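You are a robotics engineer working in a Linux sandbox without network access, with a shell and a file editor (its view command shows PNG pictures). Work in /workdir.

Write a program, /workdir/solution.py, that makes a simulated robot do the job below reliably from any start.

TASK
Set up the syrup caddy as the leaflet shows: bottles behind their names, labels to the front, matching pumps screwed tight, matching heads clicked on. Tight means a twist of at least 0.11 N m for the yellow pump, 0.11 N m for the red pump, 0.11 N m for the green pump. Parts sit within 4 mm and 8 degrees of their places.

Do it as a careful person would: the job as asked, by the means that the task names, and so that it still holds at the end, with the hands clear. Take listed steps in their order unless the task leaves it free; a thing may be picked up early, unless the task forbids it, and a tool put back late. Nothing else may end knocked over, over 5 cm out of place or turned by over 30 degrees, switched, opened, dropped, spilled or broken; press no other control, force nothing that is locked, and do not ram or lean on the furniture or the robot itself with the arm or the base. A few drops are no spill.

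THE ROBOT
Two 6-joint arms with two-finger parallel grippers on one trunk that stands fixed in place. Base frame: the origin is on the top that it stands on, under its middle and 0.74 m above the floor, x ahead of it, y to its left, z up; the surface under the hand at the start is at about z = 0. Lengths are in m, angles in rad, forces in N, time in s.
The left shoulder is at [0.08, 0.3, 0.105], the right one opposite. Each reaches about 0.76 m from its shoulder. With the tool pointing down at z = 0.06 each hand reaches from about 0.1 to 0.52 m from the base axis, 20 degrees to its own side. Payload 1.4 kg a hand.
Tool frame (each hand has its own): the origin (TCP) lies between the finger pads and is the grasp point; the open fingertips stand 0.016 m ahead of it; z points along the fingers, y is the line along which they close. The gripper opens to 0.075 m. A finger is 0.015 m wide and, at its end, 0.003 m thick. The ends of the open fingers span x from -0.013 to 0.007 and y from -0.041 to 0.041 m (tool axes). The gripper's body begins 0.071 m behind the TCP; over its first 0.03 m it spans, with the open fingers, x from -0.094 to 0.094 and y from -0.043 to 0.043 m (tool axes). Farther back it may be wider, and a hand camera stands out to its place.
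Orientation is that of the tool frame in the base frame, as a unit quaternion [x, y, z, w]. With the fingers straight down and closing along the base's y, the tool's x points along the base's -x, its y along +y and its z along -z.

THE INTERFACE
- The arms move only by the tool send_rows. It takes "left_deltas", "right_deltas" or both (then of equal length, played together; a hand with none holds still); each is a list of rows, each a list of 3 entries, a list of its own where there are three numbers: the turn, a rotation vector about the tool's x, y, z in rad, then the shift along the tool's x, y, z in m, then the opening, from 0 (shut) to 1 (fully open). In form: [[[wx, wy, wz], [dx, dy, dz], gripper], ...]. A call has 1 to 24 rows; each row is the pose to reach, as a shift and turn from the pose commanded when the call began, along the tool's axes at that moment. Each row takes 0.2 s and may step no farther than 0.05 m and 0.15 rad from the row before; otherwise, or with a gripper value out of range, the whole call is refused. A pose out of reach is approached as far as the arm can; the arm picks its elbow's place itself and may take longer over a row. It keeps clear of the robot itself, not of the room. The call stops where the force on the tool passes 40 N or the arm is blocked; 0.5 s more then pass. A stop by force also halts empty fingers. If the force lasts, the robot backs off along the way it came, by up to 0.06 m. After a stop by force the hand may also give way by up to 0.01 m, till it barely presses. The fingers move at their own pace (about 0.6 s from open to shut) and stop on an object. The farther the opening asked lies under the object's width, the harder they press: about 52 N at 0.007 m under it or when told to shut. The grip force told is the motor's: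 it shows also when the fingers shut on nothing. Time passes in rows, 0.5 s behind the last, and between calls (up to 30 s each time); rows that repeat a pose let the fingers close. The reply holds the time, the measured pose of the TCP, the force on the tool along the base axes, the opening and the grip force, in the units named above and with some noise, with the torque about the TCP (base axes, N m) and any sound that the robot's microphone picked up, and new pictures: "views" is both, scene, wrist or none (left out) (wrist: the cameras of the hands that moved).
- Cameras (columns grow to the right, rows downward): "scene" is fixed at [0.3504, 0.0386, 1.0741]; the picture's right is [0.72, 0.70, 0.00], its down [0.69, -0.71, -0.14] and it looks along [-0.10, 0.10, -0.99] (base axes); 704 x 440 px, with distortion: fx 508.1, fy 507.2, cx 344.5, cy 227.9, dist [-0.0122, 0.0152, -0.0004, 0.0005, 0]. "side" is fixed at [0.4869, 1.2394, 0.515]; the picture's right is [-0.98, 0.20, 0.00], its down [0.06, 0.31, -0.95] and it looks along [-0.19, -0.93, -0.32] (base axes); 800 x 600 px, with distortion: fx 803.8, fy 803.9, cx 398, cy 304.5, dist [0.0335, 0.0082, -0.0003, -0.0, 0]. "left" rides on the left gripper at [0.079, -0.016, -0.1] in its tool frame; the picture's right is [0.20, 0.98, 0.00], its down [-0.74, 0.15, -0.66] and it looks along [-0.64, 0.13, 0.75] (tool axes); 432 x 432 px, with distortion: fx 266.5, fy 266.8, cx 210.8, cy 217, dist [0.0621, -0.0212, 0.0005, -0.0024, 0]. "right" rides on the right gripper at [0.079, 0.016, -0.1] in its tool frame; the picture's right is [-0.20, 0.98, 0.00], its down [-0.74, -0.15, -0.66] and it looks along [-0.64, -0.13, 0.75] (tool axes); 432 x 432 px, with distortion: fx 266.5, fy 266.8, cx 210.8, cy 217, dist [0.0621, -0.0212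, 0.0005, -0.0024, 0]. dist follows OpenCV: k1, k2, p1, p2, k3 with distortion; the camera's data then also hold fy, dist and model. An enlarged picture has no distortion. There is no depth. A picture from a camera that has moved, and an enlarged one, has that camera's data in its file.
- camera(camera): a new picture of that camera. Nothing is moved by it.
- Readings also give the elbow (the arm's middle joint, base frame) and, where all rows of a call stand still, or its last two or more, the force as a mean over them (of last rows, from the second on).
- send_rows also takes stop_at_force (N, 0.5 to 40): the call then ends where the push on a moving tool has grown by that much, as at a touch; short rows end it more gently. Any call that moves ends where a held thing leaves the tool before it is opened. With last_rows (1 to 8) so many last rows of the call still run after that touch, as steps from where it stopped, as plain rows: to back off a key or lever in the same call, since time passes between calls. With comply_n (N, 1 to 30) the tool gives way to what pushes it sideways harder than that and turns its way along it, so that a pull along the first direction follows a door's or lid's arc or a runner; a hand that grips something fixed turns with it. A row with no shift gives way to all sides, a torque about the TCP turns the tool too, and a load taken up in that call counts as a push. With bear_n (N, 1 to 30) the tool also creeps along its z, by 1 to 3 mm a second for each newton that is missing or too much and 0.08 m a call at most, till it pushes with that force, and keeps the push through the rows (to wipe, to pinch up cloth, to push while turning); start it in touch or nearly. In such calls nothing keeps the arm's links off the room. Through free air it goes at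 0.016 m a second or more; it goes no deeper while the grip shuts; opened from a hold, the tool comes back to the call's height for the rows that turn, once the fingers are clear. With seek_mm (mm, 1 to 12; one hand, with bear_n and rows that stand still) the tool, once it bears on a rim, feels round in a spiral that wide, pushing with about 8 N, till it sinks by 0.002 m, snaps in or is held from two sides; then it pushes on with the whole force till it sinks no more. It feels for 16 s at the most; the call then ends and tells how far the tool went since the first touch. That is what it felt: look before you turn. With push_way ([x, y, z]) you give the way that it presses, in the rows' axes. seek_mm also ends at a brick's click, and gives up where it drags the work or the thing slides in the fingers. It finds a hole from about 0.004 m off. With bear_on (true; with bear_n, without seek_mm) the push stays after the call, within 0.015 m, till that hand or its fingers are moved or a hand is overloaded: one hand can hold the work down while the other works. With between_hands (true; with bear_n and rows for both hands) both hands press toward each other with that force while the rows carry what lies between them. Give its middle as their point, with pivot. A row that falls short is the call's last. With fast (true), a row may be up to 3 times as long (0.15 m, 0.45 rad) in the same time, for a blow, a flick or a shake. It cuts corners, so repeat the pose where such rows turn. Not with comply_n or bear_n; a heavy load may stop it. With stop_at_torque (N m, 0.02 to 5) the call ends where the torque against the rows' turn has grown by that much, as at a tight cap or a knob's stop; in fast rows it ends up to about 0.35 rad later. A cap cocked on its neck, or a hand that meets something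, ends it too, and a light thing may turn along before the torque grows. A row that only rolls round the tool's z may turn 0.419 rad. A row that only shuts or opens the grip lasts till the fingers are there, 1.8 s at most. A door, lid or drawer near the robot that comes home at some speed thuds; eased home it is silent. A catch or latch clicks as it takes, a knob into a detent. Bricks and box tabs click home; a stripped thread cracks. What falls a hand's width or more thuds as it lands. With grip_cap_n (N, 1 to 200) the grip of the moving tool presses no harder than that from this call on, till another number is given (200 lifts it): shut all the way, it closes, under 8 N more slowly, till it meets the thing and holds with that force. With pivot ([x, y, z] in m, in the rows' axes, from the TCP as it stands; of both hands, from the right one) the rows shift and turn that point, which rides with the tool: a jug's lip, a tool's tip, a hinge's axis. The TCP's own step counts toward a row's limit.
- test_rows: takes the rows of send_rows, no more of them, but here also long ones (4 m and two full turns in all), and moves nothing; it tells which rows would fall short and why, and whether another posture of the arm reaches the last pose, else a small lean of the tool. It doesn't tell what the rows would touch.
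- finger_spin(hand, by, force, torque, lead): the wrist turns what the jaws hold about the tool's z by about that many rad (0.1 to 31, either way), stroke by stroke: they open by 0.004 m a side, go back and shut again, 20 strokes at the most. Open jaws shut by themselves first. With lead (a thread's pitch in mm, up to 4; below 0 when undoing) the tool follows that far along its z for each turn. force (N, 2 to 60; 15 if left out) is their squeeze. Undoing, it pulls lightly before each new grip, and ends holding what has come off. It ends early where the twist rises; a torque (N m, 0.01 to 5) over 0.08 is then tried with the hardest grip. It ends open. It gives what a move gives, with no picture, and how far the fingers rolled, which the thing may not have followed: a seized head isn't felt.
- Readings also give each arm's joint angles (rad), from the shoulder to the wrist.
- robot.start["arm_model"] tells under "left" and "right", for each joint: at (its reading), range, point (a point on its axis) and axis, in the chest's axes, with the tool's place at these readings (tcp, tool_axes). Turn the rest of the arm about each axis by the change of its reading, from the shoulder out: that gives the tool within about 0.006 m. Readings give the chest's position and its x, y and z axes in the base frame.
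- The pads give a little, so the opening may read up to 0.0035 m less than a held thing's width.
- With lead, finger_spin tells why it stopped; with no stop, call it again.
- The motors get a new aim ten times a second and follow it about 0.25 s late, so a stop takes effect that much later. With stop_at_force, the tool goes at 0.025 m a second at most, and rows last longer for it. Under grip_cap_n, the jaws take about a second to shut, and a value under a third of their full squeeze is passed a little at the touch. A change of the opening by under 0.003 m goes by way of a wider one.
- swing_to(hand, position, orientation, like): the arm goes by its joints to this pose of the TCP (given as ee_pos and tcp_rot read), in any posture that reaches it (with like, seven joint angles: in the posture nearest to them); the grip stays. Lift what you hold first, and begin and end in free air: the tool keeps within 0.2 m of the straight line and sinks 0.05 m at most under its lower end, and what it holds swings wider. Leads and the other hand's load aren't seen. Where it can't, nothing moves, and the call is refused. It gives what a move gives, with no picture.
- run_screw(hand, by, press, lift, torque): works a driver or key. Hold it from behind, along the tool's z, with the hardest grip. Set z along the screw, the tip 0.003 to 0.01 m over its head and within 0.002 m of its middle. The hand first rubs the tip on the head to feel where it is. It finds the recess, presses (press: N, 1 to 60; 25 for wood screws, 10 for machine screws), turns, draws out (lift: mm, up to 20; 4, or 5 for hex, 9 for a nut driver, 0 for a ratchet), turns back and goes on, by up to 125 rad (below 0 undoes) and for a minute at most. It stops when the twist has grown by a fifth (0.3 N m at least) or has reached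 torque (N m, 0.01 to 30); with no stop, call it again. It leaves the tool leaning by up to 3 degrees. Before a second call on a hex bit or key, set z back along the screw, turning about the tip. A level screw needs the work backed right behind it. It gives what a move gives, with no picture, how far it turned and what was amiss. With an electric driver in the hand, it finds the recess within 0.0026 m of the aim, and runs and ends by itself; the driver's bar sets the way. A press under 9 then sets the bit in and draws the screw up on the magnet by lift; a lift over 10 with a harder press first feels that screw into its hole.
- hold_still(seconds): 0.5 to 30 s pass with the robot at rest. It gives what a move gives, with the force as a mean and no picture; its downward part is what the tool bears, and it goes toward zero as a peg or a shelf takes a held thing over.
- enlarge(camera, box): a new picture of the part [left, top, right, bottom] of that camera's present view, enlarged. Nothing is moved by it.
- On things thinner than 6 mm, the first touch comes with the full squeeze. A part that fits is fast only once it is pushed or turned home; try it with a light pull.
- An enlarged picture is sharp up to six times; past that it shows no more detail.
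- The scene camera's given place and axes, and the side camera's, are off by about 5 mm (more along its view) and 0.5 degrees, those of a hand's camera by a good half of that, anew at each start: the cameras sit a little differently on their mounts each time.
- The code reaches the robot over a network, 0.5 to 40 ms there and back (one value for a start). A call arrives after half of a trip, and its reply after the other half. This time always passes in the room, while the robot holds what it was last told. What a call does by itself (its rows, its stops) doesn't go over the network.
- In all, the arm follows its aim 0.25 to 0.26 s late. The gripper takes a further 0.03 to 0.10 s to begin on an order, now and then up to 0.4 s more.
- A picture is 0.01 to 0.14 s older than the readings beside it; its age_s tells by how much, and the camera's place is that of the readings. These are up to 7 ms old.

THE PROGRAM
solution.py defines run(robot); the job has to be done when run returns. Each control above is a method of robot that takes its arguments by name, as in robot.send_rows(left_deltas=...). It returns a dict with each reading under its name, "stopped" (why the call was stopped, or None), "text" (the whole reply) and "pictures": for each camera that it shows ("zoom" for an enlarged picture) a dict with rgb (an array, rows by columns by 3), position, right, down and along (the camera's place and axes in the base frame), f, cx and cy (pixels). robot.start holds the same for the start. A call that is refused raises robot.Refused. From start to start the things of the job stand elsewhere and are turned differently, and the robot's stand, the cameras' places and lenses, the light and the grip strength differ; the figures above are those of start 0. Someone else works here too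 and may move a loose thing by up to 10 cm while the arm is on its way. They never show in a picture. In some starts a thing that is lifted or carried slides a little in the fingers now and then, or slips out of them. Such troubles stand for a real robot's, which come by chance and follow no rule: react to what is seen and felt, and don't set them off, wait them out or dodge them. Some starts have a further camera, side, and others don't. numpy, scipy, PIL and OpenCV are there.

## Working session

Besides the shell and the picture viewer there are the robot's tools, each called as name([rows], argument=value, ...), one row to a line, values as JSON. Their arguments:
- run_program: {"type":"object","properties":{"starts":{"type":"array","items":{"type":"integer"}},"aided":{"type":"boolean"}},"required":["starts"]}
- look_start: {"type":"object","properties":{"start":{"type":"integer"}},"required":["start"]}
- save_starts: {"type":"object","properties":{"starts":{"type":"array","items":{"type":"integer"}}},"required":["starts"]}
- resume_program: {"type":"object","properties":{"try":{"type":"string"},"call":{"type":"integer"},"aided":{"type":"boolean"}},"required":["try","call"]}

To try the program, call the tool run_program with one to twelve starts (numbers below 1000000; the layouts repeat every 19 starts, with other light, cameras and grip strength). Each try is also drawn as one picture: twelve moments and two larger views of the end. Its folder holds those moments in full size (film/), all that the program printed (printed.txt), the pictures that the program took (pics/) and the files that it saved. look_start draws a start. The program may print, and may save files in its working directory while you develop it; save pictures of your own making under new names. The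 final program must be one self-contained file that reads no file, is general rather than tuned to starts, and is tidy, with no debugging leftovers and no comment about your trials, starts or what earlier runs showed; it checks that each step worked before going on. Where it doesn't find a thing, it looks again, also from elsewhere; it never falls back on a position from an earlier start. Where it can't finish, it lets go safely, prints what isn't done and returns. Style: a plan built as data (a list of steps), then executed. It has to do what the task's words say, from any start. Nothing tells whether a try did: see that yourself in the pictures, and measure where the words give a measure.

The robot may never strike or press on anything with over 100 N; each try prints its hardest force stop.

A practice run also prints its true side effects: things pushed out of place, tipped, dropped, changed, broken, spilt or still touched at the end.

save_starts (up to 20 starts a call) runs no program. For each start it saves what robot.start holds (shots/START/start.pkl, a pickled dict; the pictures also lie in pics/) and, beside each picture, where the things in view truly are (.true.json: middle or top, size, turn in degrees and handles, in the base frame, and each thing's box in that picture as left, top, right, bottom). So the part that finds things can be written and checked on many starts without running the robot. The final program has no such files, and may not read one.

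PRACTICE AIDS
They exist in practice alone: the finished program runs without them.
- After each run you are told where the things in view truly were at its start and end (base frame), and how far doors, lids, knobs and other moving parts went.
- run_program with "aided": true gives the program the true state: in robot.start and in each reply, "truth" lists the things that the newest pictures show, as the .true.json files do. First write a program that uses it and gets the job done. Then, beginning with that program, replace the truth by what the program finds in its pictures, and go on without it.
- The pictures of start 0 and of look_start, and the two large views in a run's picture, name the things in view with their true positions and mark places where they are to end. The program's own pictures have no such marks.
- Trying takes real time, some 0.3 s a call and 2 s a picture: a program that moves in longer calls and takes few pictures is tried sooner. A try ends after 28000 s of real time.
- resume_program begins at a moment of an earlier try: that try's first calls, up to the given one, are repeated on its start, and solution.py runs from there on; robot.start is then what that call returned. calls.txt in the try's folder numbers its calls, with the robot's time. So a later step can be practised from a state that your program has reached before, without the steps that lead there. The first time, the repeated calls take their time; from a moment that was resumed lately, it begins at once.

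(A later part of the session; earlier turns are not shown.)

```bash
cd /workdir/dev; cat src/20_shapes.py src/30_vision.py
```

```text
# ---------------------------------------------------------------- shapes of the things

PAINTS = ('yellow', 'red', 'green', 'dark', 'white', 'any')
COLOURS = PAINTS[:3]
OWN = 'own'


class Solid:
    """The convex hull of some points (mm), swollen by a radius. Without a paint it only hides and blocks."""

    def __init__(self, points, paint=None, radius=0.0, trust=1.0, foot=None, turned=False):
        points = np.asarray(points, float) * MM
        self.centre, self.half = (points.max(0) + points.min(0)) / 2, np.ptp(points, axis=0) / 2 + radius * MM
        self.corner = self.half[0] if turned else radius * MM
        hull = ConvexHull(points)
        self.points = points[hull.vertices]
        self.planes = np.unique(hull.equations.round(6), axis=0) - [0, 0, 0, radius * MM]
        self.paint, self.radius, self.trust = paint, radius * MM, trust
        self.foot = -np.inf if foot is None else foot * MM
        self.middle = self.points.mean(0)
        self.reach = norm(self.points - self.middle, axis=1).max() + self.radius

    def rim(self, eye):
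        """Starts and ends of the pieces of the silhouette from that eye."""
        ahead = unit(self.middle - eye)
        across = unit(np.cross(ahead, [0.31, 0.57, 0.76]))
        rays = self.points - eye
        flat = rays @ np.c_[across, np.cross(ahead, across)] / np.maximum(rays @ ahead, 1e-3)[:, None]
        order = cv2.convexHull((flat * 1000).astype(np.float32), returnPoints=False).ravel()
        return self.points[order], self.points[np.roll(order, -1)]

    def distance(self, points):
        """Signed distance to the upright box or cylinder around this solid."""
        out = abs(points - self.centre) - self.half
        x, y = out[:, 0] + self.corner, out[:, 1] + self.corner
        side = np.hypot(np.maximum(x, 0), np.maximum(y, 0)) + np.minimum(np.maximum(x, y), 0) - self.corner
        return np.hypot(np.maximum(side, 0), np.maximum(out[:, 2], 0)) + np.minimum(np.maximum(side, out[:, 2]), 0)

    def hides(self, eye, points, margin):
        """Whether the sight line from the eye to each point passes through this solid."""
        height = self.planes[:, :3] @ eye + self.planes[:, 3] - margin
        slope = (points - eye) @ self.planes[:, :3].T
        cut = -height / np.where(abs(slope) < 1e-12, 1e-12, slope)
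        enter = np.where(slope < 0, cut, 0).max(1)
        leave = np.where(slope >= 0, cut, 1).min(1)
        return (enter < leave) & (enter < 1)


def block(x, y, z, paint=None, radius=0.0, **more):
    corners = [(a, b, c) for a in (x[0] + radius, x[1] - radius) for b in (y[0] + radius, y[1] - radius)
               for c in (z[0] + radius, z[1] - radius)]
    return Solid(corners, paint, radius, **more)


def lathe(profile, paint=None, radius=0.0, sides=32, **more):
    """A round solid from (radius, height) pairs."""
    turn = np.arange(sides) * 2 * np.pi / sides
    rings = [np.c_[r * np.cos(turn), r * np.sin(turn), np.full(sides, z)] for r, z in profile]
    return Solid(np.vstack(rings), paint, radius, turned=True, **more)


class Frame:
    """A closed line (mm) on a face, anticlockwise as seen from outside: a label, a plate or a pocket's rim."""

    def __init__(self, corners, paint, trust=1.0, least=0.15):
        self.points = np.asarray(corners, float) * MM
        self.middle = self.points.mean(0)
        self.facing = unit(np.cross(self.points[1] - self.points[0], self.points[2] - self.points[1]))
        self.paint, self.trust, self.least, self.radius, self.foot = paint, trust, least, 0.0, -np.inf

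    def rim(self, eye):
        seen = len(self.points) if unit(eye - self.middle) @ self.facing > self.least else 0
        return self.points[:seen], np.roll(self.points, -1, 0)[:seen]


def plate(x, y, z, paint, **more):
    return Frame([(x[0], y, z[0]), (x[1], y, z[0]), (x[1], y, z[1]), (x[0], y, z[1])], paint, **more)


def patch(x, y, z, paint, **more):
    return Frame([(x[0], y[0], z), (x[1], y[0], z), (x[1], y[1], z), (x[0], y[1], z)], paint, **more)


def ring(r, z, paint, **more):
    turn = np.arange(32) * np.pi / 16
    return Frame(np.c_[r * np.cos(turn), r * np.sin(turn), np.full(32, z)], paint, **more)


# Every thing has z up and its front (names, label, spout) toward -y.
SLOT_PITCH = 0.09
SLOT_FLOOR = 0.009
CADDY_HEIGHT = 0.036
BOTTLE_HEIGHT = 0.124
COLLAR_HEIGHT = 0.020
TUBE_LENGTH = 0.092
PUMP_LOOSE = 0.116
PUMP_TIGHT = 0.110
HEAD_SEAT = 0.0355
HEAD_HEIGHT = 0.021
STAND_HEIGHT = 0.112
STAND_PITCH = 0.062
LEAFLET_LEAN = 30 * DEG

SHAPES = {
    'caddy': [block((-135, 135), (-40, 40), (0, 36), 'dark', 1.5, foot=5)]
    + [patch((x - 27.2, x + 27.2), (-27.2, 27.2), 35.8, 'any', trust=0.3) for x in (-90, 0, 90)]
    + [plate((x - 36, x + 36), -40.3, (9.6, 32), 'any', trust=0.5, least=0.25) for x in (-90, 0, 90)],
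    'bottle': [block((-24.6, 24.6), (-24.6, 24.6), (0.3, 90), OWN, 6.0, trust=0.5),
               lathe([(22, 90), (14, 106)]), lathe([(13, 106), (13, 124)], 'any', trust=0.3),
               ring(16.5, 109.7, 'any', trust=0.5), ring(13, 124, 'any', trust=0.5), ring(10.5, 124, 'any', trust=0.5),
               Frame([(-21, -24.7, 85), (21, -24.7, 85), (24.7, -21, 85), (24.7, 21, 85), (21, 24.7, 85),
                      (-21, 24.7, 85), (-24.7, 21, 85), (-24.7, -21, 85)], OWN, trust=0.5, least=0.85)],
    'pump': [lathe([(17.3, 0), (17.3, 18.5), (15.8, 20)], OWN),
             lathe([(8.5, 20), (8.5, 35.5)], 'any', trust=0.5),
             lathe([(4.5, 35.5), (4.5, 44), (3, 46)], 'any', trust=0.5),
             lathe([(8.5, 0), (8.5, -12), (2.75, -24)]),
             lathe([(2.75, -24), (2.75, -89), (1.8, -92)], 'any', sides=16)],
    'head': [lathe([(11.9, 0), (11.9, 19), (10.3, 20.8)], OWN),
             block((-3.8, 3.8), (-35.9, -8), (12.3, 19.2), OWN, 1.5)],
    'stand': [block((-100, 100), (-25, 25), (109, 112), 'any'), block((-100, 100), (-40, 40), (0, 3), 'any'),
              block((-100, -97), (-25, 25), (3, 109), 'any'), block((97, 100), (-25, 25), (3, 109), 'any')],
    'leaflet': [block((-210, 210), (0, 3), (0, 305), 'white')],
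    'wall': [block((-1500, 1500), (215, 400), (0, 900))],
    'foot': [lathe([(42, 0), (42, 140)]), block((-40, 40), (-100, 100), (0, 6))],
    'post': [lathe([(50, 0), (50, 105)]), lathe([(34, 105), (34, 150)])],
    'pole': [lathe([(24, 0), (24, 900)], sides=12)],
    'upper arm': [block((-38, 38), (-45, 45), (-35, 300))],
    'forearm': [block((-35, 280), (-40, 40), (-35, 95))],
    'wrist': [block((-35, 102), (-36, 36), (-38, 38)), block((-35, 50), (-40, 40), (30, 108))],
    'hand': [block((-94, 10), (-62, 62), (-88, -50)), block((-76, -12), (-32, 32), (-170, -85)),
             block((-50, 8), (-52, 52), (-50, 16)), block((-15, 105), (-36, 36), (-132, -85))],
}


class Thing(Body):
    """A body with the shape of some kind of thing, in some colour."""

    def __init__(self, kind, colour=None, local=None, parts=None):
        super().__init__(local)
        self.kind, self.colour = kind, colour
        self.parts = SHAPES[kind] if parts is None else parts
        self.name, self.origin = f'{colour} {kind}' if colour else kind, None

    def moved(self, at):
        return Thing(self.kind, self.colour, at, self.parts)

    def solids(self):
        return [part for part in self.parts if isinstance(part, Solid)]

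    def outline(self, eye, step, others=()):
        """Points on the edges seen from the eye, their outward normals, paints and trusts."""
        at = self.at
        local = place(inv(at), eye[None])[0]
        found = [np.zeros((0, 9))]
        for part in self.parts:
            if part.paint is None:
                continue
            starts, ends = part.rim(local)
            if not len(starts):
                continue
            lengths = norm(ends - starts, axis=1)
            passed = np.cumsum(lengths)
            count = int(np.clip(passed[-1] / step, 12, 240))
            along = (np.arange(count) + 0.5) * passed[-1] / count
            k = np.searchsorted(passed, along)
            tangents = unit(ends - starts)[k]
            points = ends[k] - tangents * (passed[k] - along)[:, None]
            normals = unit(np.cross(tangents, points - local))
            normals *= np.sign(((points - part.middle) * normals).sum(1))[:, None]
            points = points + part.radius * normals
            seen = points[:, 2] > part.foot
            paints = np.full(count, PAINTS.index(self.colour if part.paint == OWN else part.paint))
            trusts = np.full(count, part.trust)
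            for solid in self.solids():
                if solid is not part and solid.paint is not None:
                    seen &= ~solid.hides(local, points + 0.0012 * unit(local - points), 0.0)
                    if solid.paint == part.paint == OWN:
                        same = solid.hides(local, local + 2 * (points - local), 0.0005)
                        paints[same], trusts[same] = PAINTS.index('any'), 0.1 * part.trust
            found.append(np.c_[points, normals, paints, trusts, np.full(count, self.parts.index(part))][seen])
        rows = np.vstack(found)
        points, normals = place(at, rows[:, :3]), rows[:, 3:6] @ at[:3, :3].T
        seen = ~hidden(eye, points, others)
        return points[seen], normals[seen], rows[seen, 6].astype(int), rows[seen, 7], rows[seen, 8].astype(int)


def fingers(opening):
    """The fingers and their rails as the hand's camera sees them."""
    tip = [(-6.2, 0, 16), (-6.2, 2, 16), (6, 0, 16), (6, 2.8, 16), (-40.3, 1, -25), (-40.3, 3, -25), (6.4, 1, -25),
           (6.4, 10, -25), (4.4, 10, -25)]
    root = [(-34, 1, -18), (-34, 5, -18), (6.4, 1, -18), (6.4, 9, -18), (-70, 2, -55), (-70, 12, -55), (9, 2, -55),
            (9, 24, -55)]
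    parts = [block((-94, 12), (-70, 70), (-85, -53))]
    for side in (-1, 1):
        tip_at, root_at = ((np.array(points) + [0, opening / MM / 2, 0]) * [1, side, 1] for points in (tip, root))
        parts += [Solid(tip_at, 'dark', foot=-16), Solid(root_at)]
    return parts


def hidden(eye, points, things, margin=0.001):
    """Whether any of the things stands between the eye and each point."""
    covered = np.zeros(len(points), bool)
    rays = unit(points - eye)
    for thing in things:
        at = thing.at
        back = inv(at)
        local_eye, local_points = place(back, eye[None])[0], place(back, points)
        for solid in thing.solids():
            near = norm(np.cross(rays, place(at, solid.middle[None])[0] - eye), axis=1) < solid.reach + margin
            if near.any():
                covered[near] |= solid.hides(local_eye, local_points[near], margin)
    return covered


# ---------------------------------------------------------------- fitting outlines to pictures

# How each paint shows in the logarithms of red, green and blue.
PAINT_AXES = np.array([[0.4, 0.6, -1.0], [1.0, -0.8, -0.2], [-1.0, 1.0, 0.0], [-0.2, -0.2, -0.2], [-1.3, 0.1, 1.5],
                       [0.33, 0.33, 0.33]], np.float32)
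WHITE, ANY = PAINTS.index('white'), PAINTS.index('any')
LEAST_POINTS = 12


def logs(rgb):
    return np.log(rgb + np.float32(14))


class View:
    """A picture without distortion, and the pose that its camera reports."""

    def __init__(self, picture):
        self.f, self.centre = picture['f'], np.array([picture['cx'], picture['cy']])
        self.rgb = picture['rgb']
        self.size = np.array(self.rgb.shape[1::-1])
        if picture.get('dist') is not None:
            lens = np.array([[self.f, 0, picture['cx']], [0, self.f, picture['cy']], [0, 0, 1]])
            given = lens.copy()
            given[1, 1] = picture.get('fy', self.f)
            maps = cv2.initUndistortRectifyMap(given, np.array(picture['dist'], float), None, lens,
                                               tuple(self.size), cv2.CV_32FC1)
            self.rgb = cv2.remap(self.rgb, *maps, cv2.INTER_CUBIC, borderMode=cv2.BORDER_REPLICATE)
        self.smooth = cv2.GaussianBlur(self.rgb.astype(np.float32), (0, 0), 0.8)
        axes = np.array([picture['right'], picture['down'], picture['along']]).T
        self.told = pose(Rotation.from_matrix(axes).as_matrix(), picture['position'])
        self.slopes = {}

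    def remade(self, rgb, f, centre):
        view = copy.copy(self)
        view.rgb, view.f, view.centre, view.size, view.slopes = rgb, f, centre, np.array(rgb.shape[1::-1]), {}
        view.smooth = cv2.GaussianBlur(rgb.astype(np.float32), (0, 0), 0.8)
        return view

    def around(self, pixels, border):
        """The part of the view around these pixels."""
        low = np.clip(pixels.min(0) - border, 0, self.size - 8).astype(int)
        high = np.clip(pixels.max(0) + border, low + 8, self.size).astype(int)
        return self.remade(self.rgb[low[1]:high[1], low[0]:high[0]], self.f, self.centre - low)

    def patched(self, parts, zoom):
        """The view blown up, with enlarged views of its parts laid over it."""
        rgb = cv2.resize(self.rgb, None, fx=zoom, fy=zoom, interpolation=cv2.INTER_CUBIC)
        f, centre = self.f * zoom, (self.centre + 0.5) * zoom - 0.5
        for part in parts:
            warp = np.c_[np.eye(2) * f / part.f, centre - part.centre * f / part.f]
            below = cv2.warpAffine(rgb, warp, tuple(part.size), flags=cv2.WARP_INVERSE_MAP, borderMode=cv2.BORDER_REPLICATE)
            matched = cv2.convertScaleAbs(part.rgb, alpha=below.mean() / part.rgb.mean())
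            cv2.warpAffine(matched, warp, rgb.shape[1::-1], rgb, cv2.INTER_LINEAR, cv2.BORDER_TRANSPARENT)
        return self.remade(rgb, f, centre)

    def pixels(self, camera, points):
        local = (points - camera[:3, 3]) @ camera[:3, :3]
        return local[..., :2] / np.maximum(local[..., 2:], 1e-5) * self.f + self.centre

    def inside(self, pixels, border=2):
        return ((pixels >= border) & (pixels < self.size - 1 - border)).all(-1)

    def span(self, camera, at, length):
        """The angle that a length at that pose spans, with some pixels added."""
        return length / norm(at[:3, 3] - camera[:3, 3]) + 1.5 / self.f

    def shows(self, camera, points, others):
        """Whether each point lies in the picture and is hidden by none of the other things."""
        return self.inside(self.pixels(camera, points), 4) & ~hidden(camera[:3, 3], points, others)

    def nearest(self, pixels, stride=1):
        column, row = np.moveaxis(np.clip(np.rint(pixels / stride), 0, (self.size - 1) // stride).astype(int), -1, 0)
        return row, column

    def sample(self, pixels):
        pixels = pixels.astype(np.float32)
        return cv2.remap(self.smooth, pixels[..., 0], pixels[..., 1], cv2.INTER_LINEAR,
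                         borderMode=cv2.BORDER_REPLICATE)

    def edges(self, pixels, normals, paints, reach):
        """Offsets along each normal, and how much each offset looks like a step off that paint."""
        offsets = np.arange(-np.ceil(reach) - 2.5, np.ceil(reach) + 2.6, 0.5)
        line = pixels[:, None] + offsets[:, None] * normals[:, None]
        side = 1.5 * normals[:, None, ::-1] * [1, -1]
        colours = (self.sample(line - side) + self.sample(line) + self.sample(line + side)) / 3
        tone = np.einsum('nsc,nc->ns', logs(colours), PAINT_AXES[paints])
        fitting = np.where(paints[:, None] == ANY, 1, np.clip((tone[:, :-8] - tone[:, 8:]) / 0.15, 0, 1))
        steep = norm(colours[:, 5:-3] - colours[:, 3:-5], axis=-1)
        before, here, after = steep[:, :-2], steep[:, 1:-1], steep[:, 2:]
        peak = (here > before) & (here >= after)
        exact = offsets[5:-5] + 0.25 * (before - after) / np.minimum(before - 2 * here + after, -1e-6)
        return np.where(peak, exact, 0), peak * fitting[:, 1:-1] * here ** 2 / (here ** 2 + 7.0 ** 2), here

    def agreement(self, pixels, normals, paints, blur):
        """How well the picture shows an edge of that paint and direction at each of these pixels (0 to 1)."""
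        stride = max(int(blur / 1.4), 1)
        if blur not in self.slopes:
            tones = cv2.GaussianBlur(logs(self.smooth), (0, 0), blur)[::stride, ::stride] @ PAINT_AXES.T
            slopes = np.stack(np.gradient(tones, axis=(1, 0)), -1) * np.float32(2.5 * np.hypot(blur, 1.2) / stride)
            tinted = norm(slopes[:, :, WHITE], axis=-1) > norm(slopes[:, :, ANY], axis=-1)
            slopes[tinted, ANY], self.slopes[blur] = slopes[tinted, WHITE], slopes
        slope = self.slopes[blur][(*self.nearest(pixels, stride), paints)]
        fall = -(slope * normals).sum(-1)
        fall = np.where(paints == ANY, abs(fall), fall)
        steep = norm(slope, axis=-1) + 1e-6
        return np.clip(fall / steep, 0, 1) ** 4 * steep / (steep + 0.12) * self.inside(pixels)


def image_normals(camera, normals):
    return unit((normals @ camera[:3, :3])[..., :2])


class Fit:
    """The poses of a camera and of things that put the things' outlines on the edges in its views.

    doubt is the joint covariance of the poses given; reach is how far off, in rad, an edge may be at most.
    With guess, a pose of the first thing, the fit begins there.
    support tells for each thing the share of its edge points that were met; merit rates the whole fit likewise.
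    """

    def __init__(self, views, camera, things, doubt, others, reach, guess=None):
        self.camera, self.things = camera, [thing.moved(thing.at) for thing in things]
        first, prior = [camera] + [thing.at for thing in things], inv(doubt)
        self.covariance, self.doubt, self.reach = doubt, doubt, reach
        self.support, self.merit = {thing.name: 0.0 for thing in things}, 0.0
        if guess is not None:
            self.things[0].local = guess
        self.nudges = self.moved_from(first)
        for span in (1.0, 0.5, 0.25, 0.1):
            if not self.gather(views, others, span):
                break
            step = self.solve(prior, self.nudges)
            self.camera = nudge(self.camera, step[:6])
            for i, thing in enumerate(self.things, 1):
                thing.correct(step[6 * i:6 * i + 6])
            self.nudges = self.moved_from(first)

    def moved_from(self, poses):
        return np.concatenate([twist(a, b) for a, b in zip(poses, [self.camera] + [thing.at for thing in self.things])])

    def gather(self, views, others, span):
        """Edge candidates around every outline point, and how the poses move those points."""
        eye, self.batches = self.camera[:3, 3], []
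        sharpest = sorted(views, key=lambda view: -view.f)
        for i, thing in enumerate(self.things, 1):
            gap = max(5 * norm(thing.at[:3, 3] - eye) / sharpest[0].f, 0.0012)
            blockers = [other for other in self.things if other is not thing] + list(others)
            points, normals, paints, trusts, parts = thing.outline(eye, gap, blockers)
            left = np.ones(len(points), bool)
            for view in sharpest:
                pixels = view.pixels(self.camera, points)
                use = left & view.inside(pixels, 4)
                left &= ~use
                if not use.any():
                    continue
                P, N = points[use], normals[use]
                depth = (P - eye) @ self.camera[:3, 2]
                scale = view.f / depth / norm((N @ self.camera[:3, :3])[:, :2], axis=1)
                J = np.zeros((len(P), 6 * len(self.things) + 6))
                J[:, :6] = -np.c_[N, np.cross(P - eye, N)]
                J[:, 6 * i:6 * i + 6] = np.c_[N, np.cross(P - thing.at[:3, 3], N)]
                noise = np.hypot(0.45, 0.00012 * scale)
                unsure = 3 * np.sqrt(((J @ self.doubt) * J).sum(1)) + 0.0015
                reach = np.maximum(span * np.minimum(unsure * scale, self.reach * view.f), 4 * noise)
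                found = view.edges(pixels[use], image_normals(self.camera, N), paints[use], reach.max())
                self.batches.append(dict(name=thing.name, J=J * scale[:, None], edges=found, noise=noise, reach=reach,
                                         trust=trusts[use], part=parts[use], view=view, points=P, normals=N, scale=scale))
        return bool(self.batches)

    def solve(self, prior, moved):
        """A robust least-squares step; each round picks the edge nearest to where the outline then lies."""
        step = np.zeros(len(moved))
        for tight in (0.6, 0.45, 0.35, 0.28, 0.22):
            A, b = prior.copy(), -prior @ moved
            for batch in self.batches:
                offsets, likeness, steep = batch['edges']
                width = np.maximum(tight * batch['reach'], 1.5 * batch['noise'])
                miss = offsets - (batch['J'] @ step)[:, None]
                merit = likeness * steep ** 0.5 / (1 + (miss / width[:, None]) ** 2)
                pick = np.arange(len(miss)), merit.argmax(1)
                batch['miss'], batch['like'] = miss[pick], likeness[pick]
                weight = batch['trust'] * batch['like'] / (1 + (miss[pick] / width) ** 2) ** 2 / batch['noise'] ** 2 / 6
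                A += (batch['J'].T * weight) @ batch['J']
                b += (batch['J'].T * weight) @ offsets[pick]
            step = np.linalg.solve(A, b)
        self.covariance = inv(A)
        names = np.concatenate([[batch['name']] * len(batch['miss']) for batch in self.batches])
        trust, like, miss, noise = (np.concatenate([batch[key] for batch in self.batches])
                                    for key in ('trust', 'like', 'miss', 'noise'))
        for name in set(names):
            mine = trust * (names == name)
            self.support[name] = mine @ ((like > 0.35) & (abs(miss) < 3 * noise)) / max(mine.sum(), LEAST_POINTS)
        self.merit = trust @ (np.minimum(like / 0.5, 1) / (1 + (miss / noise / 2.5) ** 4)) / max(trust.sum(), LEAST_POINTS)
        return step


def sharpest_view(views, camera, point):
    """The most enlarged view that shows the point."""
    return max(views, key=lambda view: view.f * view.inside(view.pixels(camera, point)))


def likely_poses(view, camera, thing, others, starts, doubt, keep=3):
    """Of the poses that doubt scatters round each start, a few different ones that agree best with the view."""
    eye, random, found = camera[:3, 3], np.random.default_rng(0), []
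    scale = view.f / norm(starts[0][:3, 3] - eye)
    marks = np.vstack([solid.points[::5] for solid in thing.solids()])
    width = np.sqrt(np.linalg.eigvalsh(doubt[:3, :3]).max()) * scale
    for start in starts:
        near = view.around(view.pixels(camera, place(start, marks)), 4 * width + 30)
        points, normals, paints, trusts, _ = thing.moved(start).outline(eye, max(5 / scale, 0.002), others)
        use = near.inside(near.pixels(camera, points), -10)
        use &= np.cumsum(use) % (use.sum() // 160 + 1) == 0
        if not use.any():
            continue
        points, normals, paints, trusts = points[use], image_normals(camera, normals[use]), paints[use], trusts[use]
        nudges = np.zeros((1, 6))
        for share, count in ((1.3, 900), (0.4, 400), (0.15, 300)):
            nudges = np.resize(nudges, (count, 6)) + share * random.multivariate_normal(np.zeros(6), doubt, count)
            pixels = near.pixels(camera, place(nudge(start, nudges) @ inv(start), points))
            blur = 2.0 ** np.clip(np.floor(np.log2(0.3 * share * width)), 0, 3)
            scores = near.agreement(pixels, normals, paints, blur) @ trusts / max(trusts.sum(), LEAST_POINTS)
            best = distinct(pixels, scores, 2 * blur, 12)
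            nudges = nudges[best]
        found += [(score, nudge(start, way)) for score, way in zip(scores[best], nudges)]
    if not found:
        return []
    scores, poses = map(np.array, zip(*found))
    return list(poses[distinct(view.pixels(camera, place(poses, marks)), scores, max(3, 0.001 * scale), keep)])


def open_pixels(view, camera, things):
    """A mask of the view that leaves out its rim and these things."""
    mask = np.zeros(view.size[::-1], np.uint8)
    mask[2:-2, 2:-2] = 1
    for thing in things:
        for solid in thing.solids():
            points = place(thing.at, solid.middle + (solid.points - solid.middle) * (1 + solid.radius / solid.half.min()))
            depths = (points - camera[:3, 3]) @ camera[:3, 2]
            if (depths > 0.02).sum() > 2:
                hull = cv2.convexHull(view.pixels(camera, points[depths > 0.02]).astype(np.int32))
                cv2.fillConvexPoly(mask, hull, 0)
                cv2.polylines(mask, [hull], True, 0, int(0.008 * view.f / depths.max()) + 1)
    return mask


def sweep(view, camera, thing, spots, stances, step, mask, keep):
    """Of all the stances at all the spots, a step apart, a few different ones whose outlines agree best with the view."""
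    eye, found = camera[:3, 3], []
    distance = np.median(norm(spots - eye, axis=1))
    blur = max(np.round(0.45 * step * view.f / distance), 1)
    cells = np.floor(spots[:, :2] / (0.18 * distance)) @ [1, 1000]
    for cell in np.unique(cells):
        mine = spots[cells == cell]
        middle = mine.mean(0)
        for stance in stances:
            points, normals, paints, trusts, _ = thing.moved(shift(middle) @ stance).outline(eye, step)
            use = slice(None, None, len(points) // 70 + 1)
            pixels = view.pixels(camera, points[use] + (mine - middle)[:, None])
            weights = mask[view.nearest(pixels)] * trusts[use]
            agreed = (view.agreement(pixels, image_normals(camera, normals[use]), paints[use], blur) * weights).sum(1)
            scores = agreed / (0.7 * weights.sum(1) + 0.3 * trusts[use].sum())
            found += [(scores[k], shift(mine[k]) @ stance) for k in np.argsort(-scores)[:3]]
    scores, poses = map(np.array, zip(*found))
    marks = view.pixels(camera, place(poses, thing.solids()[0].points[::4]))
    return list(poses[distinct(marks, scores, 2.5 * step * view.f / distance, keep)])


def sweep_print(view, camera, thing, spots, stances, step, mask, keep):
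    """Like sweep, for the leaflet: the poses in which its face covers most fine print and least plain ground."""
    grey = logs(view.smooth).mean(2)
    busy = cv2.blur((abs(grey - cv2.GaussianBlur(grey, (0, 0), 2.5)) > 0.03).astype(np.float32), (7, 7))
    busy = np.where(mask, np.minimum(busy / 0.3, 1) - 0.4, 0.15)
    face = thing.parts[0].centre + thing.parts[0].half * np.mgrid[-0.93:0.93:14j, 0:1, -0.9:0.9:10j].reshape(3, -1).T
    poses = pose(p=spots)[:, None] @ stances
    poses = poses[(poses[..., :3, 1] * unit(spots)[:, None]).sum(-1) > 0]
    scores = np.concatenate([busy[view.nearest(view.pixels(camera, place(some, face)))].sum(1) for some in np.array_split(poses, 20)])
    return list(poses[distinct(place(poses, face[::9]), scores, 2.5 * step, keep)])


def distinct(pixels, scores, apart, count):
    """Indices of the best sets of pixels that lie some way from each other."""
    chosen, order = [], np.argsort(-scores)[:40 * count]
    while len(order) and len(chosen) < count:
        chosen.append(order[0])
        order = order[norm(pixels[order] - pixels[order[0]], axis=-1).mean(1) > apart]
    return chosen


def aim_camera(view, camera, things, others, reach, roll):
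    """The camera turned, within reach and roll (rad), so that the things' outlines agree best with the view."""
    eye = camera[:3, 3]
    rows = [thing.outline(eye, 8 * norm(thing.at[:3, 3] - eye) / view.f,
                          [other for other in things if other is not thing] + list(others)) for thing in things]
    points, normals, paints, trusts = (np.concatenate([row[k] for row in rows]) for k in range(4))
    use = view.inside(view.pixels(camera, points), -0.5 * reach * view.f)
    if not use.any():
        return camera
    use &= np.cumsum(use) % (use.sum() // 350 + 1) == 0
    blur = max(1.5, round(reach * view.f / 12))
    steps = np.arange(-reach, reach * 1.01, 1.5 * blur / view.f)
    rolls = np.linspace(-roll, roll, 2 * int(roll * 120 / blur) + 1) if roll * 120 >= blur else [0.0]
    turns = np.stack(np.meshgrid(steps, steps, rolls), -1).reshape(-1, 3)
    turns = Rotation.from_rotvec(turns).as_matrix()
    local = ((points[use] - eye) @ camera[:3, :3]) @ turns
    pixels = local[..., :2] / np.maximum(local[..., 2:], 1e-3) * view.f + view.centre
    score = view.agreement(pixels, image_normals(camera, normals[use]), paints[use], blur) @ trusts[use]
    return camera @ pose(turns[score.argmax()])
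```

```bash
cd /workdir/dev; cat src/35_reading.py src/40_arm.py src/50_paths.py
```

```text
# ---------------------------------------------------------------- reading labels and names

LABELLED, BLANK = 0.25, 0.15
HUES = np.array([[0.25, 1.0], [1.15, 0.15], [-0.55, 0.45], [0.05, 0.05]])
TINTS = np.array([[0.15, 0.99], [0.98, -0.17], [-0.93, 0.37]])


def face_colours(views, camera, at, depth, xs, zs, others):
    """The colours on a grid (mm) over the face toward -y of a frame, or None if the views don't show it well."""
    x, z = np.meshgrid(xs, zs)
    points = place(at, np.c_[x.ravel(), np.full(x.size, -depth), z.ravel()] * MM)
    view, eye = sharpest_view(views, camera, points.mean(0)), camera[:3, 3]
    pixels = view.pixels(camera, points)
    if unit(eye - points.mean(0)) @ -at[:3, 1] < 0.25 or norm(pixels[-len(xs)] - pixels[0]) < 0.35 * np.ptp(zs):
        return None
    if (view.inside(pixels) & ~hidden(eye, points, others, 0.002)).mean() < 0.85:
        return None
    return logs(view.sample(pixels.reshape(*x.shape, 2)))


def label_score(views, camera, bottle, face, others):
    """How much a face of the bottle looks like a white field between two coloured bands; nan if it isn't seen."""
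    at = bottle.at @ pose(rot(2, face * np.pi / 2))
    colours = face_colours(views, camera, at, 25, np.arange(-14, 15, 2), np.arange(30, 76), others)
    if colours is None:
        return np.nan
    tone = np.convolve(np.median(colours @ PAINT_AXES[COLOURS.index(bottle.colour)], 1), np.ones(3) / 3, 'same')
    slips = np.arange(-3, 4)
    return np.minimum(tone[6 + slips] - tone[13 + slips], tone[40 + slips] - tone[33 + slips]).max()


def hue_of(colours):
    """The index of the nearest of the three colours and grey, for logarithms of red, green and blue."""
    return norm(-np.diff(colours)[..., None, :] - HUES, axis=-1).argmin(-1)


def has_colour(view, camera, thing, others, table):
    """Whether the thing's own colour, rather than another or the table's, lies just inside its outline."""
    points, normals, paints, *_ = thing.outline(camera[:3, 3], 0.002, others)
    pixels = view.pixels(camera, (points - 0.0025 * normals)[paints < len(COLOURS)])
    pixels = pixels[view.inside(pixels)]
    if not len(pixels):
        return False
    tints = (np.diff(table) - np.diff(logs(view.sample(pixels[None])[0]))) @ TINTS.T
    shares = np.bincount(tints.argmax(1), tints.max(1) > 0.17, len(COLOURS)) / len(pixels)
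    return COLOURS[shares.argmax()] == thing.colour and shares.max() > 0.25


def plate_colours(views, camera, caddy, side, others):
    """What each of the three places for a name shows on one long side of the caddy: a hue, or -1 if it isn't seen."""
    at = caddy.at @ pose(rot(2, side * np.pi))
    found = [face_colours(views, camera, at, 40, np.arange(-32, 33, 4) + x, np.arange(12, 31, 2), others) for x in (-90, 0, 90)]
    return np.array([-1 if colours is None else np.bincount(hue_of(colours).ravel()).argmax() for colours in found])


# ---------------------------------------------------------------- the arms

SHOULDERS = {'left': (0.06, 0.3, 0.105), 'right': (0.06, -0.3, 0.105)}
JOINT_AXES = (2, 1, 1, 1, 0, 2)
JOINT_PLACES = ((0, 0, 0), (0.02, 0, 0), (0, 0, 0.264), (0.245, 0, 0.06), (0, 0, -0.074), (0, 0, 0))
JOINT_ZEROS = np.array([0, 0, 90, 90, 0, 0]) * DEG
LOWEST = np.array([-2.58, -1.535, 0.035, -1.535, -1.535, -2.059])
HIGHEST = np.array([2.58, 2.059, 3.054, 1.535, 1.535, 2.059])
TOOL = pose(np.diag([-1.0, 1.0, -1.0]), (-0.044, 0, -0.1663))
FULL_OPENING = 0.075
STICKING = np.array([0.18, 0.55, 0.45, 0.22, 0.32, 0.18]) * DEG
SAGGING = np.array([0.15, 0.4, 0.4, 0.3, 0.3, 0.15]) * DEG
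STIFFNESS = np.array([80, 80, 80, 10, 10, 10.0])
JOINT_OFFSETS = np.array([0.6, 0.8, 0.8, 3.0, 3.0, 3.5]) * DEG
JOINT_PLAY = np.array([0.15, 0.15, 0.15, 0.25, 0.25, 0.25]) * DEG


def link_frames(shoulder, q):
    """The frames of the six links and of the tool, for one posture or many."""
    frames = [shoulder]
    for joint, (axis, at) in enumerate(zip(JOINT_AXES, JOINT_PLACES)):
        frames.append(frames[-1] @ pose(rot(axis, q[..., joint] - JOINT_ZEROS[joint]), at))
    return frames[1:] + [frames[-1] @ TOOL]


def solve_joints(shoulder, tool):
    """The posture with the elbow up that puts the tool there; not a number where it is too far."""
    wrist = inv(shoulder) @ tool @ inv(TOOL)
    x, y, z = np.moveaxis(wrist[..., :3, 3], -1, 0)
    heading = np.arctan2(y, x)
    R = rot(2, -heading) @ wrist[..., :3, :3]
    pitch = np.arctan2(R[..., 0, 2], R[..., 2, 2])
    out, up = np.hypot(x, y) - 0.02 + 0.074 * np.sin(pitch), z + 0.074 * np.cos(pitch)
    upper, fore = 0.264, np.hypot(0.245, 0.06)
    cosine = (out ** 2 + up ** 2 - upper ** 2 - fore ** 2) / (2 * upper * fore)
    bend = np.where(abs(cosine) < 0.97, np.arccos(np.clip(cosine, -1, 1)), np.nan)
    lift = np.arctan2(out, up) - np.arctan2(fore * np.sin(bend), upper + fore * np.cos(bend))
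    elbow = bend + np.arctan2(0.06, 0.245)
    return np.stack([heading, lift, elbow, pitch + np.pi - lift - elbow, np.arcsin(np.clip(-R[..., 1, 2], -1, 1)),
                     np.arctan2(R[..., 1, 0], R[..., 1, 1])], -1)


def slack(q):
    """How far a posture keeps from the joints' ends."""
    return np.nan_to_num(np.minimum(q - LOWEST, HIGHEST - q).min(-1), nan=-1.0)


def tool_pose(p, yaw, tilt):
    """Fingers down, closing level and across the heading yaw, and tilted forward along it."""
    return pose(rot(2, yaw) @ rot(1, -np.asarray(tilt)) @ TOOL[:3, :3], p)


class Trouble(Exception):
    """A step can't go on as planned."""


class Lead:
    """How far each motor's aim has to lie beyond its joint: a sag that drifts, and friction along the way it turns."""

    def __init__(self):
        self.parts, self.way = np.c_[np.zeros(6), STICKING], np.zeros(6)
        self.P = np.c_[SAGGING, 0.3 * STICKING][:, :, None] ** 2 * np.eye(2)

    def ahead(self, step):
        self.way = np.where(abs(step) > 0.0005, np.sign(step), self.way)
        self.P[:, 0, 0] += SAGGING ** 2 * norm(step)
        return self.parts[:, 0] + self.parts[:, 1] * self.way

    def load(self):
        self.P[:, 0, 0] += (2 * SAGGING) ** 2

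    def learn(self, lead):
        H = np.c_[np.ones(6), self.way]
        PH = np.einsum('jab,jb->ja', self.P, H)
        gain = PH / ((PH * H).sum(1) + (0.12 * STICKING) ** 2 + (1 - abs(self.way)) * STICKING ** 2)[:, None]
        self.parts += gain * (lead - (self.parts * H).sum(1))[:, None]
        self.parts = np.clip(self.parts, np.c_[np.full(6, -0.05), 0.3 * STICKING], np.c_[np.full(6, 0.05), 2.5 * STICKING])
        self.P -= gain[:, :, None] * PH[:, None]
        self.P += np.c_[0.1 * SAGGING, 0.04 * STICKING][:, :, None] ** 2 * np.eye(2)


class Arm(Body):
    """One arm. As a body it is the true tool frame: the joint readings plus the errors learnt from pictures."""

    def __init__(self, robot, hand, belief):
        self.robot, self.hand, self.belief = robot, hand, belief
        self.home, self.side = shift(SHOULDERS[hand]), 1 if hand == 'left' else -1
        self.parent, self.errors, self.q = Body(self.home), np.zeros(12), None
        self.lead, self.asked, self.gap, self.heard, self.parked = Lead(), FULL_OPENING, None, '', False
        self.camera, self.fingers = Body(), Thing('fingers', parts=[])
        self.foot = Thing('foot', local=shift(self.home[:3, 3] * [1, 1, 0]))
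        belief.reset(self.parent, spread(6, 4, 0.5, 0.3))
        belief.reset(self, np.eye(12))
        self.read(robot.start)
        self.forget_errors()
        self.aim = self.nominal(self.q)
        belief.put(self.camera, self, inv(self.aim) @ View(robot.start['pictures'][hand]).told, spread(2.5, 2.5, 0.35, 0.35))
        belief.put(self.fingers, self, np.eye(4), spread(0.2, 0.2, 0.3, 0.3))

    def forget_errors(self):
        self.belief.reset(self, np.diag(np.r_[JOINT_OFFSETS, JOINT_PLAY] ** 2))
        self.correct(-self.errors)

    def frames(self, q):
        return link_frames(self.parent.at, q + self.errors[:6] + self.errors[6:])

    def joints(self, tool):
        return solve_joints(self.parent.at, tool) - self.errors[:6] - self.errors[6:]

    def eased(self, tools):
        """Postures for these poses, with the fingers tipped outward as far as the wrist needs it."""
        x, y, _ = (tools[:, :3, 3] - self.home[:3, 3]).T
        heading = rot(2, np.arctan2(y, x))[:, None]
        tipped = heading @ rot(1, -np.arange(0, 45) * DEG) @ np.swapaxes(heading, -1, -2) @ tools[:, None, :3, :3]
        q = self.joints(pose(tipped, tools[:, None, :3, 3]))
        return q[np.arange(len(q)), (slack(q) > 0.03).argmax(1)]

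    def nominal(self, q):
        return link_frames(self.home, q)[-1]

    def jacobian(self, q):
        *links, tool = self.frames(q)
        axes = np.array([frame[:3, axis] for frame, axis in zip(links, JOINT_AXES)])
        return np.c_[np.cross(axes, [tool[:3, 3] - frame[:3, 3] for frame in links]), axes].T

    def effect(self):
        return np.tile(self.jacobian(self.q), 2)

    def correct(self, error):
        self.errors = self.errors + error
        self.local = link_frames(np.eye(4), self.q + self.errors[:6] + self.errors[6:])[-1]

    def links(self, q=None):
        frames = self.frames(self.q if q is None else q)
        return [Thing(kind, local=frames[k]) for kind, k in (('upper arm', 1), ('forearm', 2), ('wrist', 3), ('hand', 6))]

    def read(self, reply):
        """Take over the readings of a reply."""
        a = reply[f'{self.hand}_joint angles']
        q = np.array([-self.side * a[0], a[1], a[3], a[4], self.side * (a[5] - np.pi / 2), self.side * a[6]])
        finer = solve_joints(self.home, pose(self.nominal(q)[:3, :3], reply[f'{self.hand}_ee_pos']))
        q = finer if abs(finer - q).max() < 0.02 else q
        if self.q is not None:
            kept = np.exp(-norm(q - self.q) / 0.8)
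            self.errors[6:] *= kept
            self.belief.fade(self.belief.rows[self][6:], kept, np.diag((1 - kept ** 2) * JOINT_PLAY ** 2))
        self.q, self.reply = q, reply
        self.correct(0)
        if reply[f'{self.hand}_opening'] != self.gap:
            self.gap = reply[f'{self.hand}_opening']
            self.fingers.parts = fingers(self.gap)

    def rows(self, aims):
        return [[Rotation.from_matrix(step[:3, :3]).as_rotvec().tolist(), step[:3, 3].tolist(),
                 float(np.clip(self.asked / FULL_OPENING, 0, 1))] for step in inv(self.aim) @ aims]

    def send(self, aims, **options):
        """One call with these motor poses as its rows."""
        self.read(self.robot.send_rows(**{f'{self.hand}_deltas': self.rows(aims)}, **options))
        self.aim = self.nominal(self.q) if self.reply['stopped'] else aims[-1]
        self.heard += ' '.join(line for line in self.reply['text'].split('\n') if line.startswith('heard'))
        if 'out of reach' in self.reply['text']:
            self.rest()
            raise Trouble(f'the {self.hand} arm fell short of a pose')
        return self.reply

    def allows(self, q):
        """Whether the robot would let the arm take this posture."""
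        text = self.robot.test_rows(**{f'{self.hand}_deltas': self.rows(self.nominal(q[None]))})['text']
        return 'no clear posture' not in text

    def call(self, name, **options):
        """One of the robot's own moves; afterwards the aim has to be set anew."""
        self.read(getattr(self.robot, name)(hand=self.hand, **options))
        return self.reply

    def rest(self):
        """Set the aim to where the hand is, after a call that has left it unknown."""
        self.aim = self.nominal(np.clip(self.q + self.lead.parts[:, 0], LOWEST + 0.01, HIGHEST - 0.01))
        self.call('swing_to', position=self.aim[:3, 3].tolist(),
                  orientation=Rotation.from_matrix(self.aim[:3, :3]).as_quat().tolist())
        self.lead.way = np.zeros(6)

    def grip(self, opening, **options):
        self.asked = opening
        self.lead.load()
        return self.send(self.aim[None], **options)

    def pace(self, path, step):
        """Postures along a path, a row's length apart, with a gentle start and end."""
        tools = self.nominal(path)
        turns = Rotation.from_matrix(tools[1:, :3, :3] @ np.swapaxes(tools[:-1, :3, :3], 1, 2)).magnitude()
        lengths = np.maximum(norm(np.diff(tools[:, :3, 3], axis=0), axis=1) / step, turns / min(0.11, 6 * step))
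        passed = np.r_[0, np.cumsum(np.maximum(lengths, abs(np.diff(path, axis=0)).max(1) / 0.16) + 1e-9)]
        count = int(passed[-1] + 2) if passed[-1] > 0.5 else 1
        speeds = np.minimum(1, np.minimum(np.arange(count) + 0.7, count - np.arange(count) - 0.3) / 1.2)
        marks = np.cumsum(speeds) / speeds.sum() * passed[-1]
        return np.stack([np.interp(marks, passed, path[:, joint]) for joint in range(6)], -1)

    def follow(self, path, step=0.03, free=True, **options):
        """Move through these postures, leading each joint by its sag and by its friction."""
        corners = np.vstack([self.q, path])
        if not np.isfinite(corners).all():
            raise Trouble(f'the {self.hand} arm does not reach that far')
        path = np.vstack([corners[:1]] + [np.linspace(a, b, int(abs(b - a).max() / 0.03) + 2)[1:]
                                          for a, b in zip(corners, corners[1:])])
        before, aims, self.heard, self.parked = self.q, [self.aim], '', False
        for q in self.pace(path, step):
            command, before = np.clip(q + self.lead.ahead(q - before), LOWEST + 0.002, HIGHEST - 0.002), q
            aims.extend(between(aims[-1], self.nominal(command), 0.048, 0.145))
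        aims = np.array(aims[1:] + aims[-1:] * 4)
        for first in range(0, len(aims), 24):
            if self.send(aims[first:first + 24], **options)['stopped']:
                raise Trouble(f'the {self.hand} arm was stopped: {self.reply["stopped"]}')
        if free:
            self.lead.learn(command - self.q)

    def straining(self, q, force):
        """The posture to ask for so that the tool, held at q, pushes straight down with this force."""
        return q - force * self.jacobian(q)[2] / STIFFNESS

    def settle(self, goal, within=0.0006, body=None):
        """Creep up on a pose of the tool, or of what it holds."""
        body = body or self
        for _ in range(4):
            miss = twist(body.at, goal)
            if max(norm(miss[:3]), 0.05 * norm(miss[3:])) < within:
                break
            self.follow(self.joints(goal @ inv(body.at) @ self.at)[None])


# ---------------------------------------------------------------- keeping clear, and finding paths

def beads(*lines):
    """Spheres (x, y, z, radius; mm) strung along lines, each given by its two ends and their number."""
    return np.vstack([np.linspace(a, b, count) for a, b, count in lines]) * MM


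FINGER_BEADS = beads(((5, 1.5, 14.5, 1.5), (2, 5, -22, 5), 6), ((-5, 1.5, 14.5, 1.5), (-35, 4, -22, 4), 6),
                     ((-1, 8, -32, 8), (-4, 13, -48, 13), 2), ((-42, 5, -32, 6), (-84, 10, -54, 9), 4),
                     ((-14, 4, -8, 4), (-32, 11, -46, 11), 3))
LINK_BEADS = {
    1: beads(((0, 0, 0.0, 46), (0, 0, 264, 46), 5)),
    2: beads(((40, 0, 60, 42), (245, 0, 60, 42), 5)),
    3: beads(((0, 0, 0, 42), (0, 0, -74, 38), 3), ((40, 0, -74, 36), (72, 0, -74, 37), 2)),
    6: beads(*[((x, -48, -71, 16), (x, 48, -71, 16), 5) for x in (-80, -55, -30, -4)],
             ((-44, 0, -112, 33), (-44, 0, -140, 33), 2), ((-80, 0, -100, 20), (-80, 0, -110, 20), 1),
             ((0, 0, -122, 14), (60, 0, -110, 20), 4)),
}
CAMERA_BEAD = beads(((0, 0, -8, 24), (0, 0, -8, 24), 1))
LOAD_BEADS = {
    'bottle': beads(*[((x, y, 8, 8), (x, y, 83, 8), 6) for x in (-17.5, 0, 17.5) for y in (-17.5, 0, 17.5) if x or y],
                    ((0, 0, 108, 17), (0, 0, 108, 17), 1)),
    'pump': beads(((0, 0, -89, 3), (0, 0, -26, 3), 10), ((0, 0, -15, 8), (0, 0, -7, 8), 2),
                  *[((x, y, 6, 6), (x, y, 14, 6), 2) for x, y in ((-11, 0), (11, 0), (0, -11), (0, 11))]),
    'head': beads(((0, 0, 11, 11), (0, 0, 11, 11), 1), ((0, -16, 16, 4), (0, -32, 16, 4), 3)),
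}
FAR = 0.05
FLATTEST = 100 * DEG


def base_gap(tools):
    """About how far the hand, at these motor poses, is from where the robot keeps it off the arms' bases."""
    off = abs(place(tools, np.array([[-0.018, 0, -0.077]])) - np.array(list(SHOULDERS.values())) * [1, 1, 0])
    return norm(np.maximum(off - [0, 0.021, 0.075], 0), axis=-1).min(-1) - 0.133


class Room:
    """What one arm, with its opening and its load, has to keep clear of; floor is a height that the hand stays above."""

    def __init__(self, arm, things, opening, load=None, hold=None, floor=0.0):
        self.arm, self.floor = arm, floor
        self.things = [(inv(thing.at), thing.solids()) for thing in things]
        jaw = FINGER_BEADS + [0, opening / 2, 0, 0]
        hand = [LINK_BEADS[6], jaw, jaw * [1, -1, 1, 1], self.carried(arm.camera.local, CAMERA_BEAD)]
        if load is not None:
            hand.append(self.carried(hold, LOAD_BEADS[load.kind]))
        self.beads = {**LINK_BEADS, 6: np.vstack(hand)}
        self.radii = np.concatenate([spheres[:, 3] for spheres in self.beads.values()])

    @staticmethod
    def carried(at, spheres):
        return np.c_[place(at, spheres[:, :3]), spheres[:, 3]]

    def clearance(self, q):
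        """The least gap, up to FAR, in each of these postures; below zero also where the joints can't do it."""
        gaps, able = np.full(len(q), -1.0), (slack(q) > 0) & (q[:, 1:4].sum(1) > FLATTEST)
        if not able.any():
            return gaps
        frames = self.arm.frames(q[able])
        centres = np.concatenate([place(frames[k], spheres[:, :3]) for k, spheres in self.beads.items()], 1)
        points, radii = centres.reshape(-1, 3), np.tile(self.radii, len(centres))
        hand = len(self.beads[6])
        free = points[:, 2] - radii
        free.reshape(len(centres), -1)[:, -hand:] -= self.floor
        for back, solids in self.things:
            local = place(back, points)
            for solid in solids:
                near = np.flatnonzero((abs(local - solid.centre) < solid.half + 0.046 + FAR).all(1))
                if len(near):
                    free[near] = np.minimum(free[near], solid.distance(local[near]) - radii[near])
        own = place(inv(frames[1]), centres[:, -hand:])
        own[..., 2] -= np.clip(own[..., 2], 0, 0.264)
        body = norm(own, axis=-1) - self.radii[-hand:] - 0.05
        free = np.c_[free.reshape(len(centres), -1), 3 * body, base_gap(self.arm.nominal(q[able]))]
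        gaps[able] = np.minimum(free.min(1), FAR)
        return gaps


def find_path(room, start, goal, postures, bounds, scale, margin, rounds=400):
    """Postures along a clear way between two points of some space, or None.

    postures turns points into joint angles; scale turns their differences into metres, roughly.
    """
    ends = np.array([start, goal])
    given = np.maximum(room.clearance(postures(ends)), -0.02) - 0.001
    random = np.random.default_rng(0)

    def line(a, b):
        return np.linspace(a, b, int(norm((b - a) * scale) / 0.008) + 2)

    def clear(a, b):
        """The part of the line from a toward b that is clear."""
        points = line(a, b)
        needed = np.minimum((given + 0.3 * np.maximum(norm((points[:, None] - ends) * scale, axis=-1) - 0.01, 0)).min(1), margin)
        for first in range(0, len(points), 24):
            bad = np.flatnonzero(room.clearance(postures(points[first:first + 24])) < needed[first:first + 24])
            if len(bad):
                return points[:first + bad[0]], False
        return points, True

    def grow(tree, toward):
        nearest = min(tree, key=lambda branch: norm((branch[-1] - toward) * scale))
        points, whole = clear(nearest[-1], toward)
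        if len(points) > 2 or whole:
            tree.append(nearest + [points[-1] if whole else points[int(0.8 * (len(points) - 1))]])
        return whole

    trees = [[start]], [[goal]]
    met = grow(trees[0], goal) and grow(trees[1], goal)
    for turn in range(rounds):
        if met:
            break
        mine, other = trees[turn % 2], trees[1 - turn % 2]
        count, wild = len(mine), random.uniform(*bounds)
        grow(mine, ends[turn % 2] + (wild - ends[turn % 2]) * random.choice([0.15, 0.4, 1, 1]))
        met = len(mine) > count and grow(other, mine[-1][-1])
    if not met:
        return None
    way = trees[0][-1] + trees[1][-1][-2::-1]
    for _ in range(40 * (len(way) > 3)):
        points = np.vstack([line(a, b)[:-1] for a, b in zip(way, way[1:])] + [goal])
        legs = np.concatenate([np.full(len(line(a, b)) - 1, k) for k, (a, b) in enumerate(zip(way, way[1:]))] + [[len(way) - 2]])
        i, j = np.sort(random.integers(0, len(points), 2))
        if legs[i] < legs[j] and clear(points[i], points[j])[1]:
            way = way[:legs[i] + 1] + [points[i], points[j]] + way[legs[j] + 1:]
    return postures(np.vstack([line(a, b) for a, b in zip(way, way[1:])]))


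def joint_path(room, start, goal, margin, rounds=400):
    """A way from one posture to another."""
    low, high = np.minimum(start, goal), np.maximum(start, goal)
    bounds = (np.minimum(low, [low[0] - 0.4, -0.9, 0.7, 0.2, -0.3, low[5] - 0.5]),
              np.maximum(high, [high[0] + 0.4, 0.6, 1.9, 1.5, 0.3, high[5] + 0.5]))
    return find_path(room, start, goal, lambda q: q, bounds, np.array([0.35, 0.35, 0.35, 0.25, 0.17, 0.12]), margin, rounds)


def load_path(room, thing, hold, start, goal, margin, rounds=400):
    """A way for a held thing. A bottle stays upright; its points are heading, reach, height and twist."""
    arm, foot = room.arm, room.arm.home[:3, 3] * [1, 1, 0]
    ends = arm.joints(np.array([start, goal]) @ inv(hold))
    if slack(ends[1]) < 0 or np.isnan(ends).any():
        return None
    if thing.kind != 'bottle':
        return joint_path(room, *ends, margin, rounds)

    def postures(points):
        heading, reach, height, turn = points.T
        spots = foot + np.c_[reach * np.cos(heading), reach * np.sin(heading), height]
        return arm.joints(upright(spots, heading + turn - across) @ inv(hold))

    def point(at):
        x, y, z = at[:3, 3] - foot
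        return np.array([np.arctan2(y, x), np.hypot(x, y), z, wrap(yaw_of(at) + across - np.arctan2(y, x))])

    across = np.arctan2(-hold[1, 0], hold[1, 1])
    ends = np.array([point(start), point(goal)])
    low, high = ends.min(0), ends.max(0)
    bounds = [low[0] - 0.4, 0.14, low[2], -2.0], [high[0] + 0.4, high[1] + 0.06, high[2] + 0.1, 2.0]
    return find_path(room, *ends, postures, bounds, np.array([0.35, 1, 1, 0.12]), margin, rounds)
```

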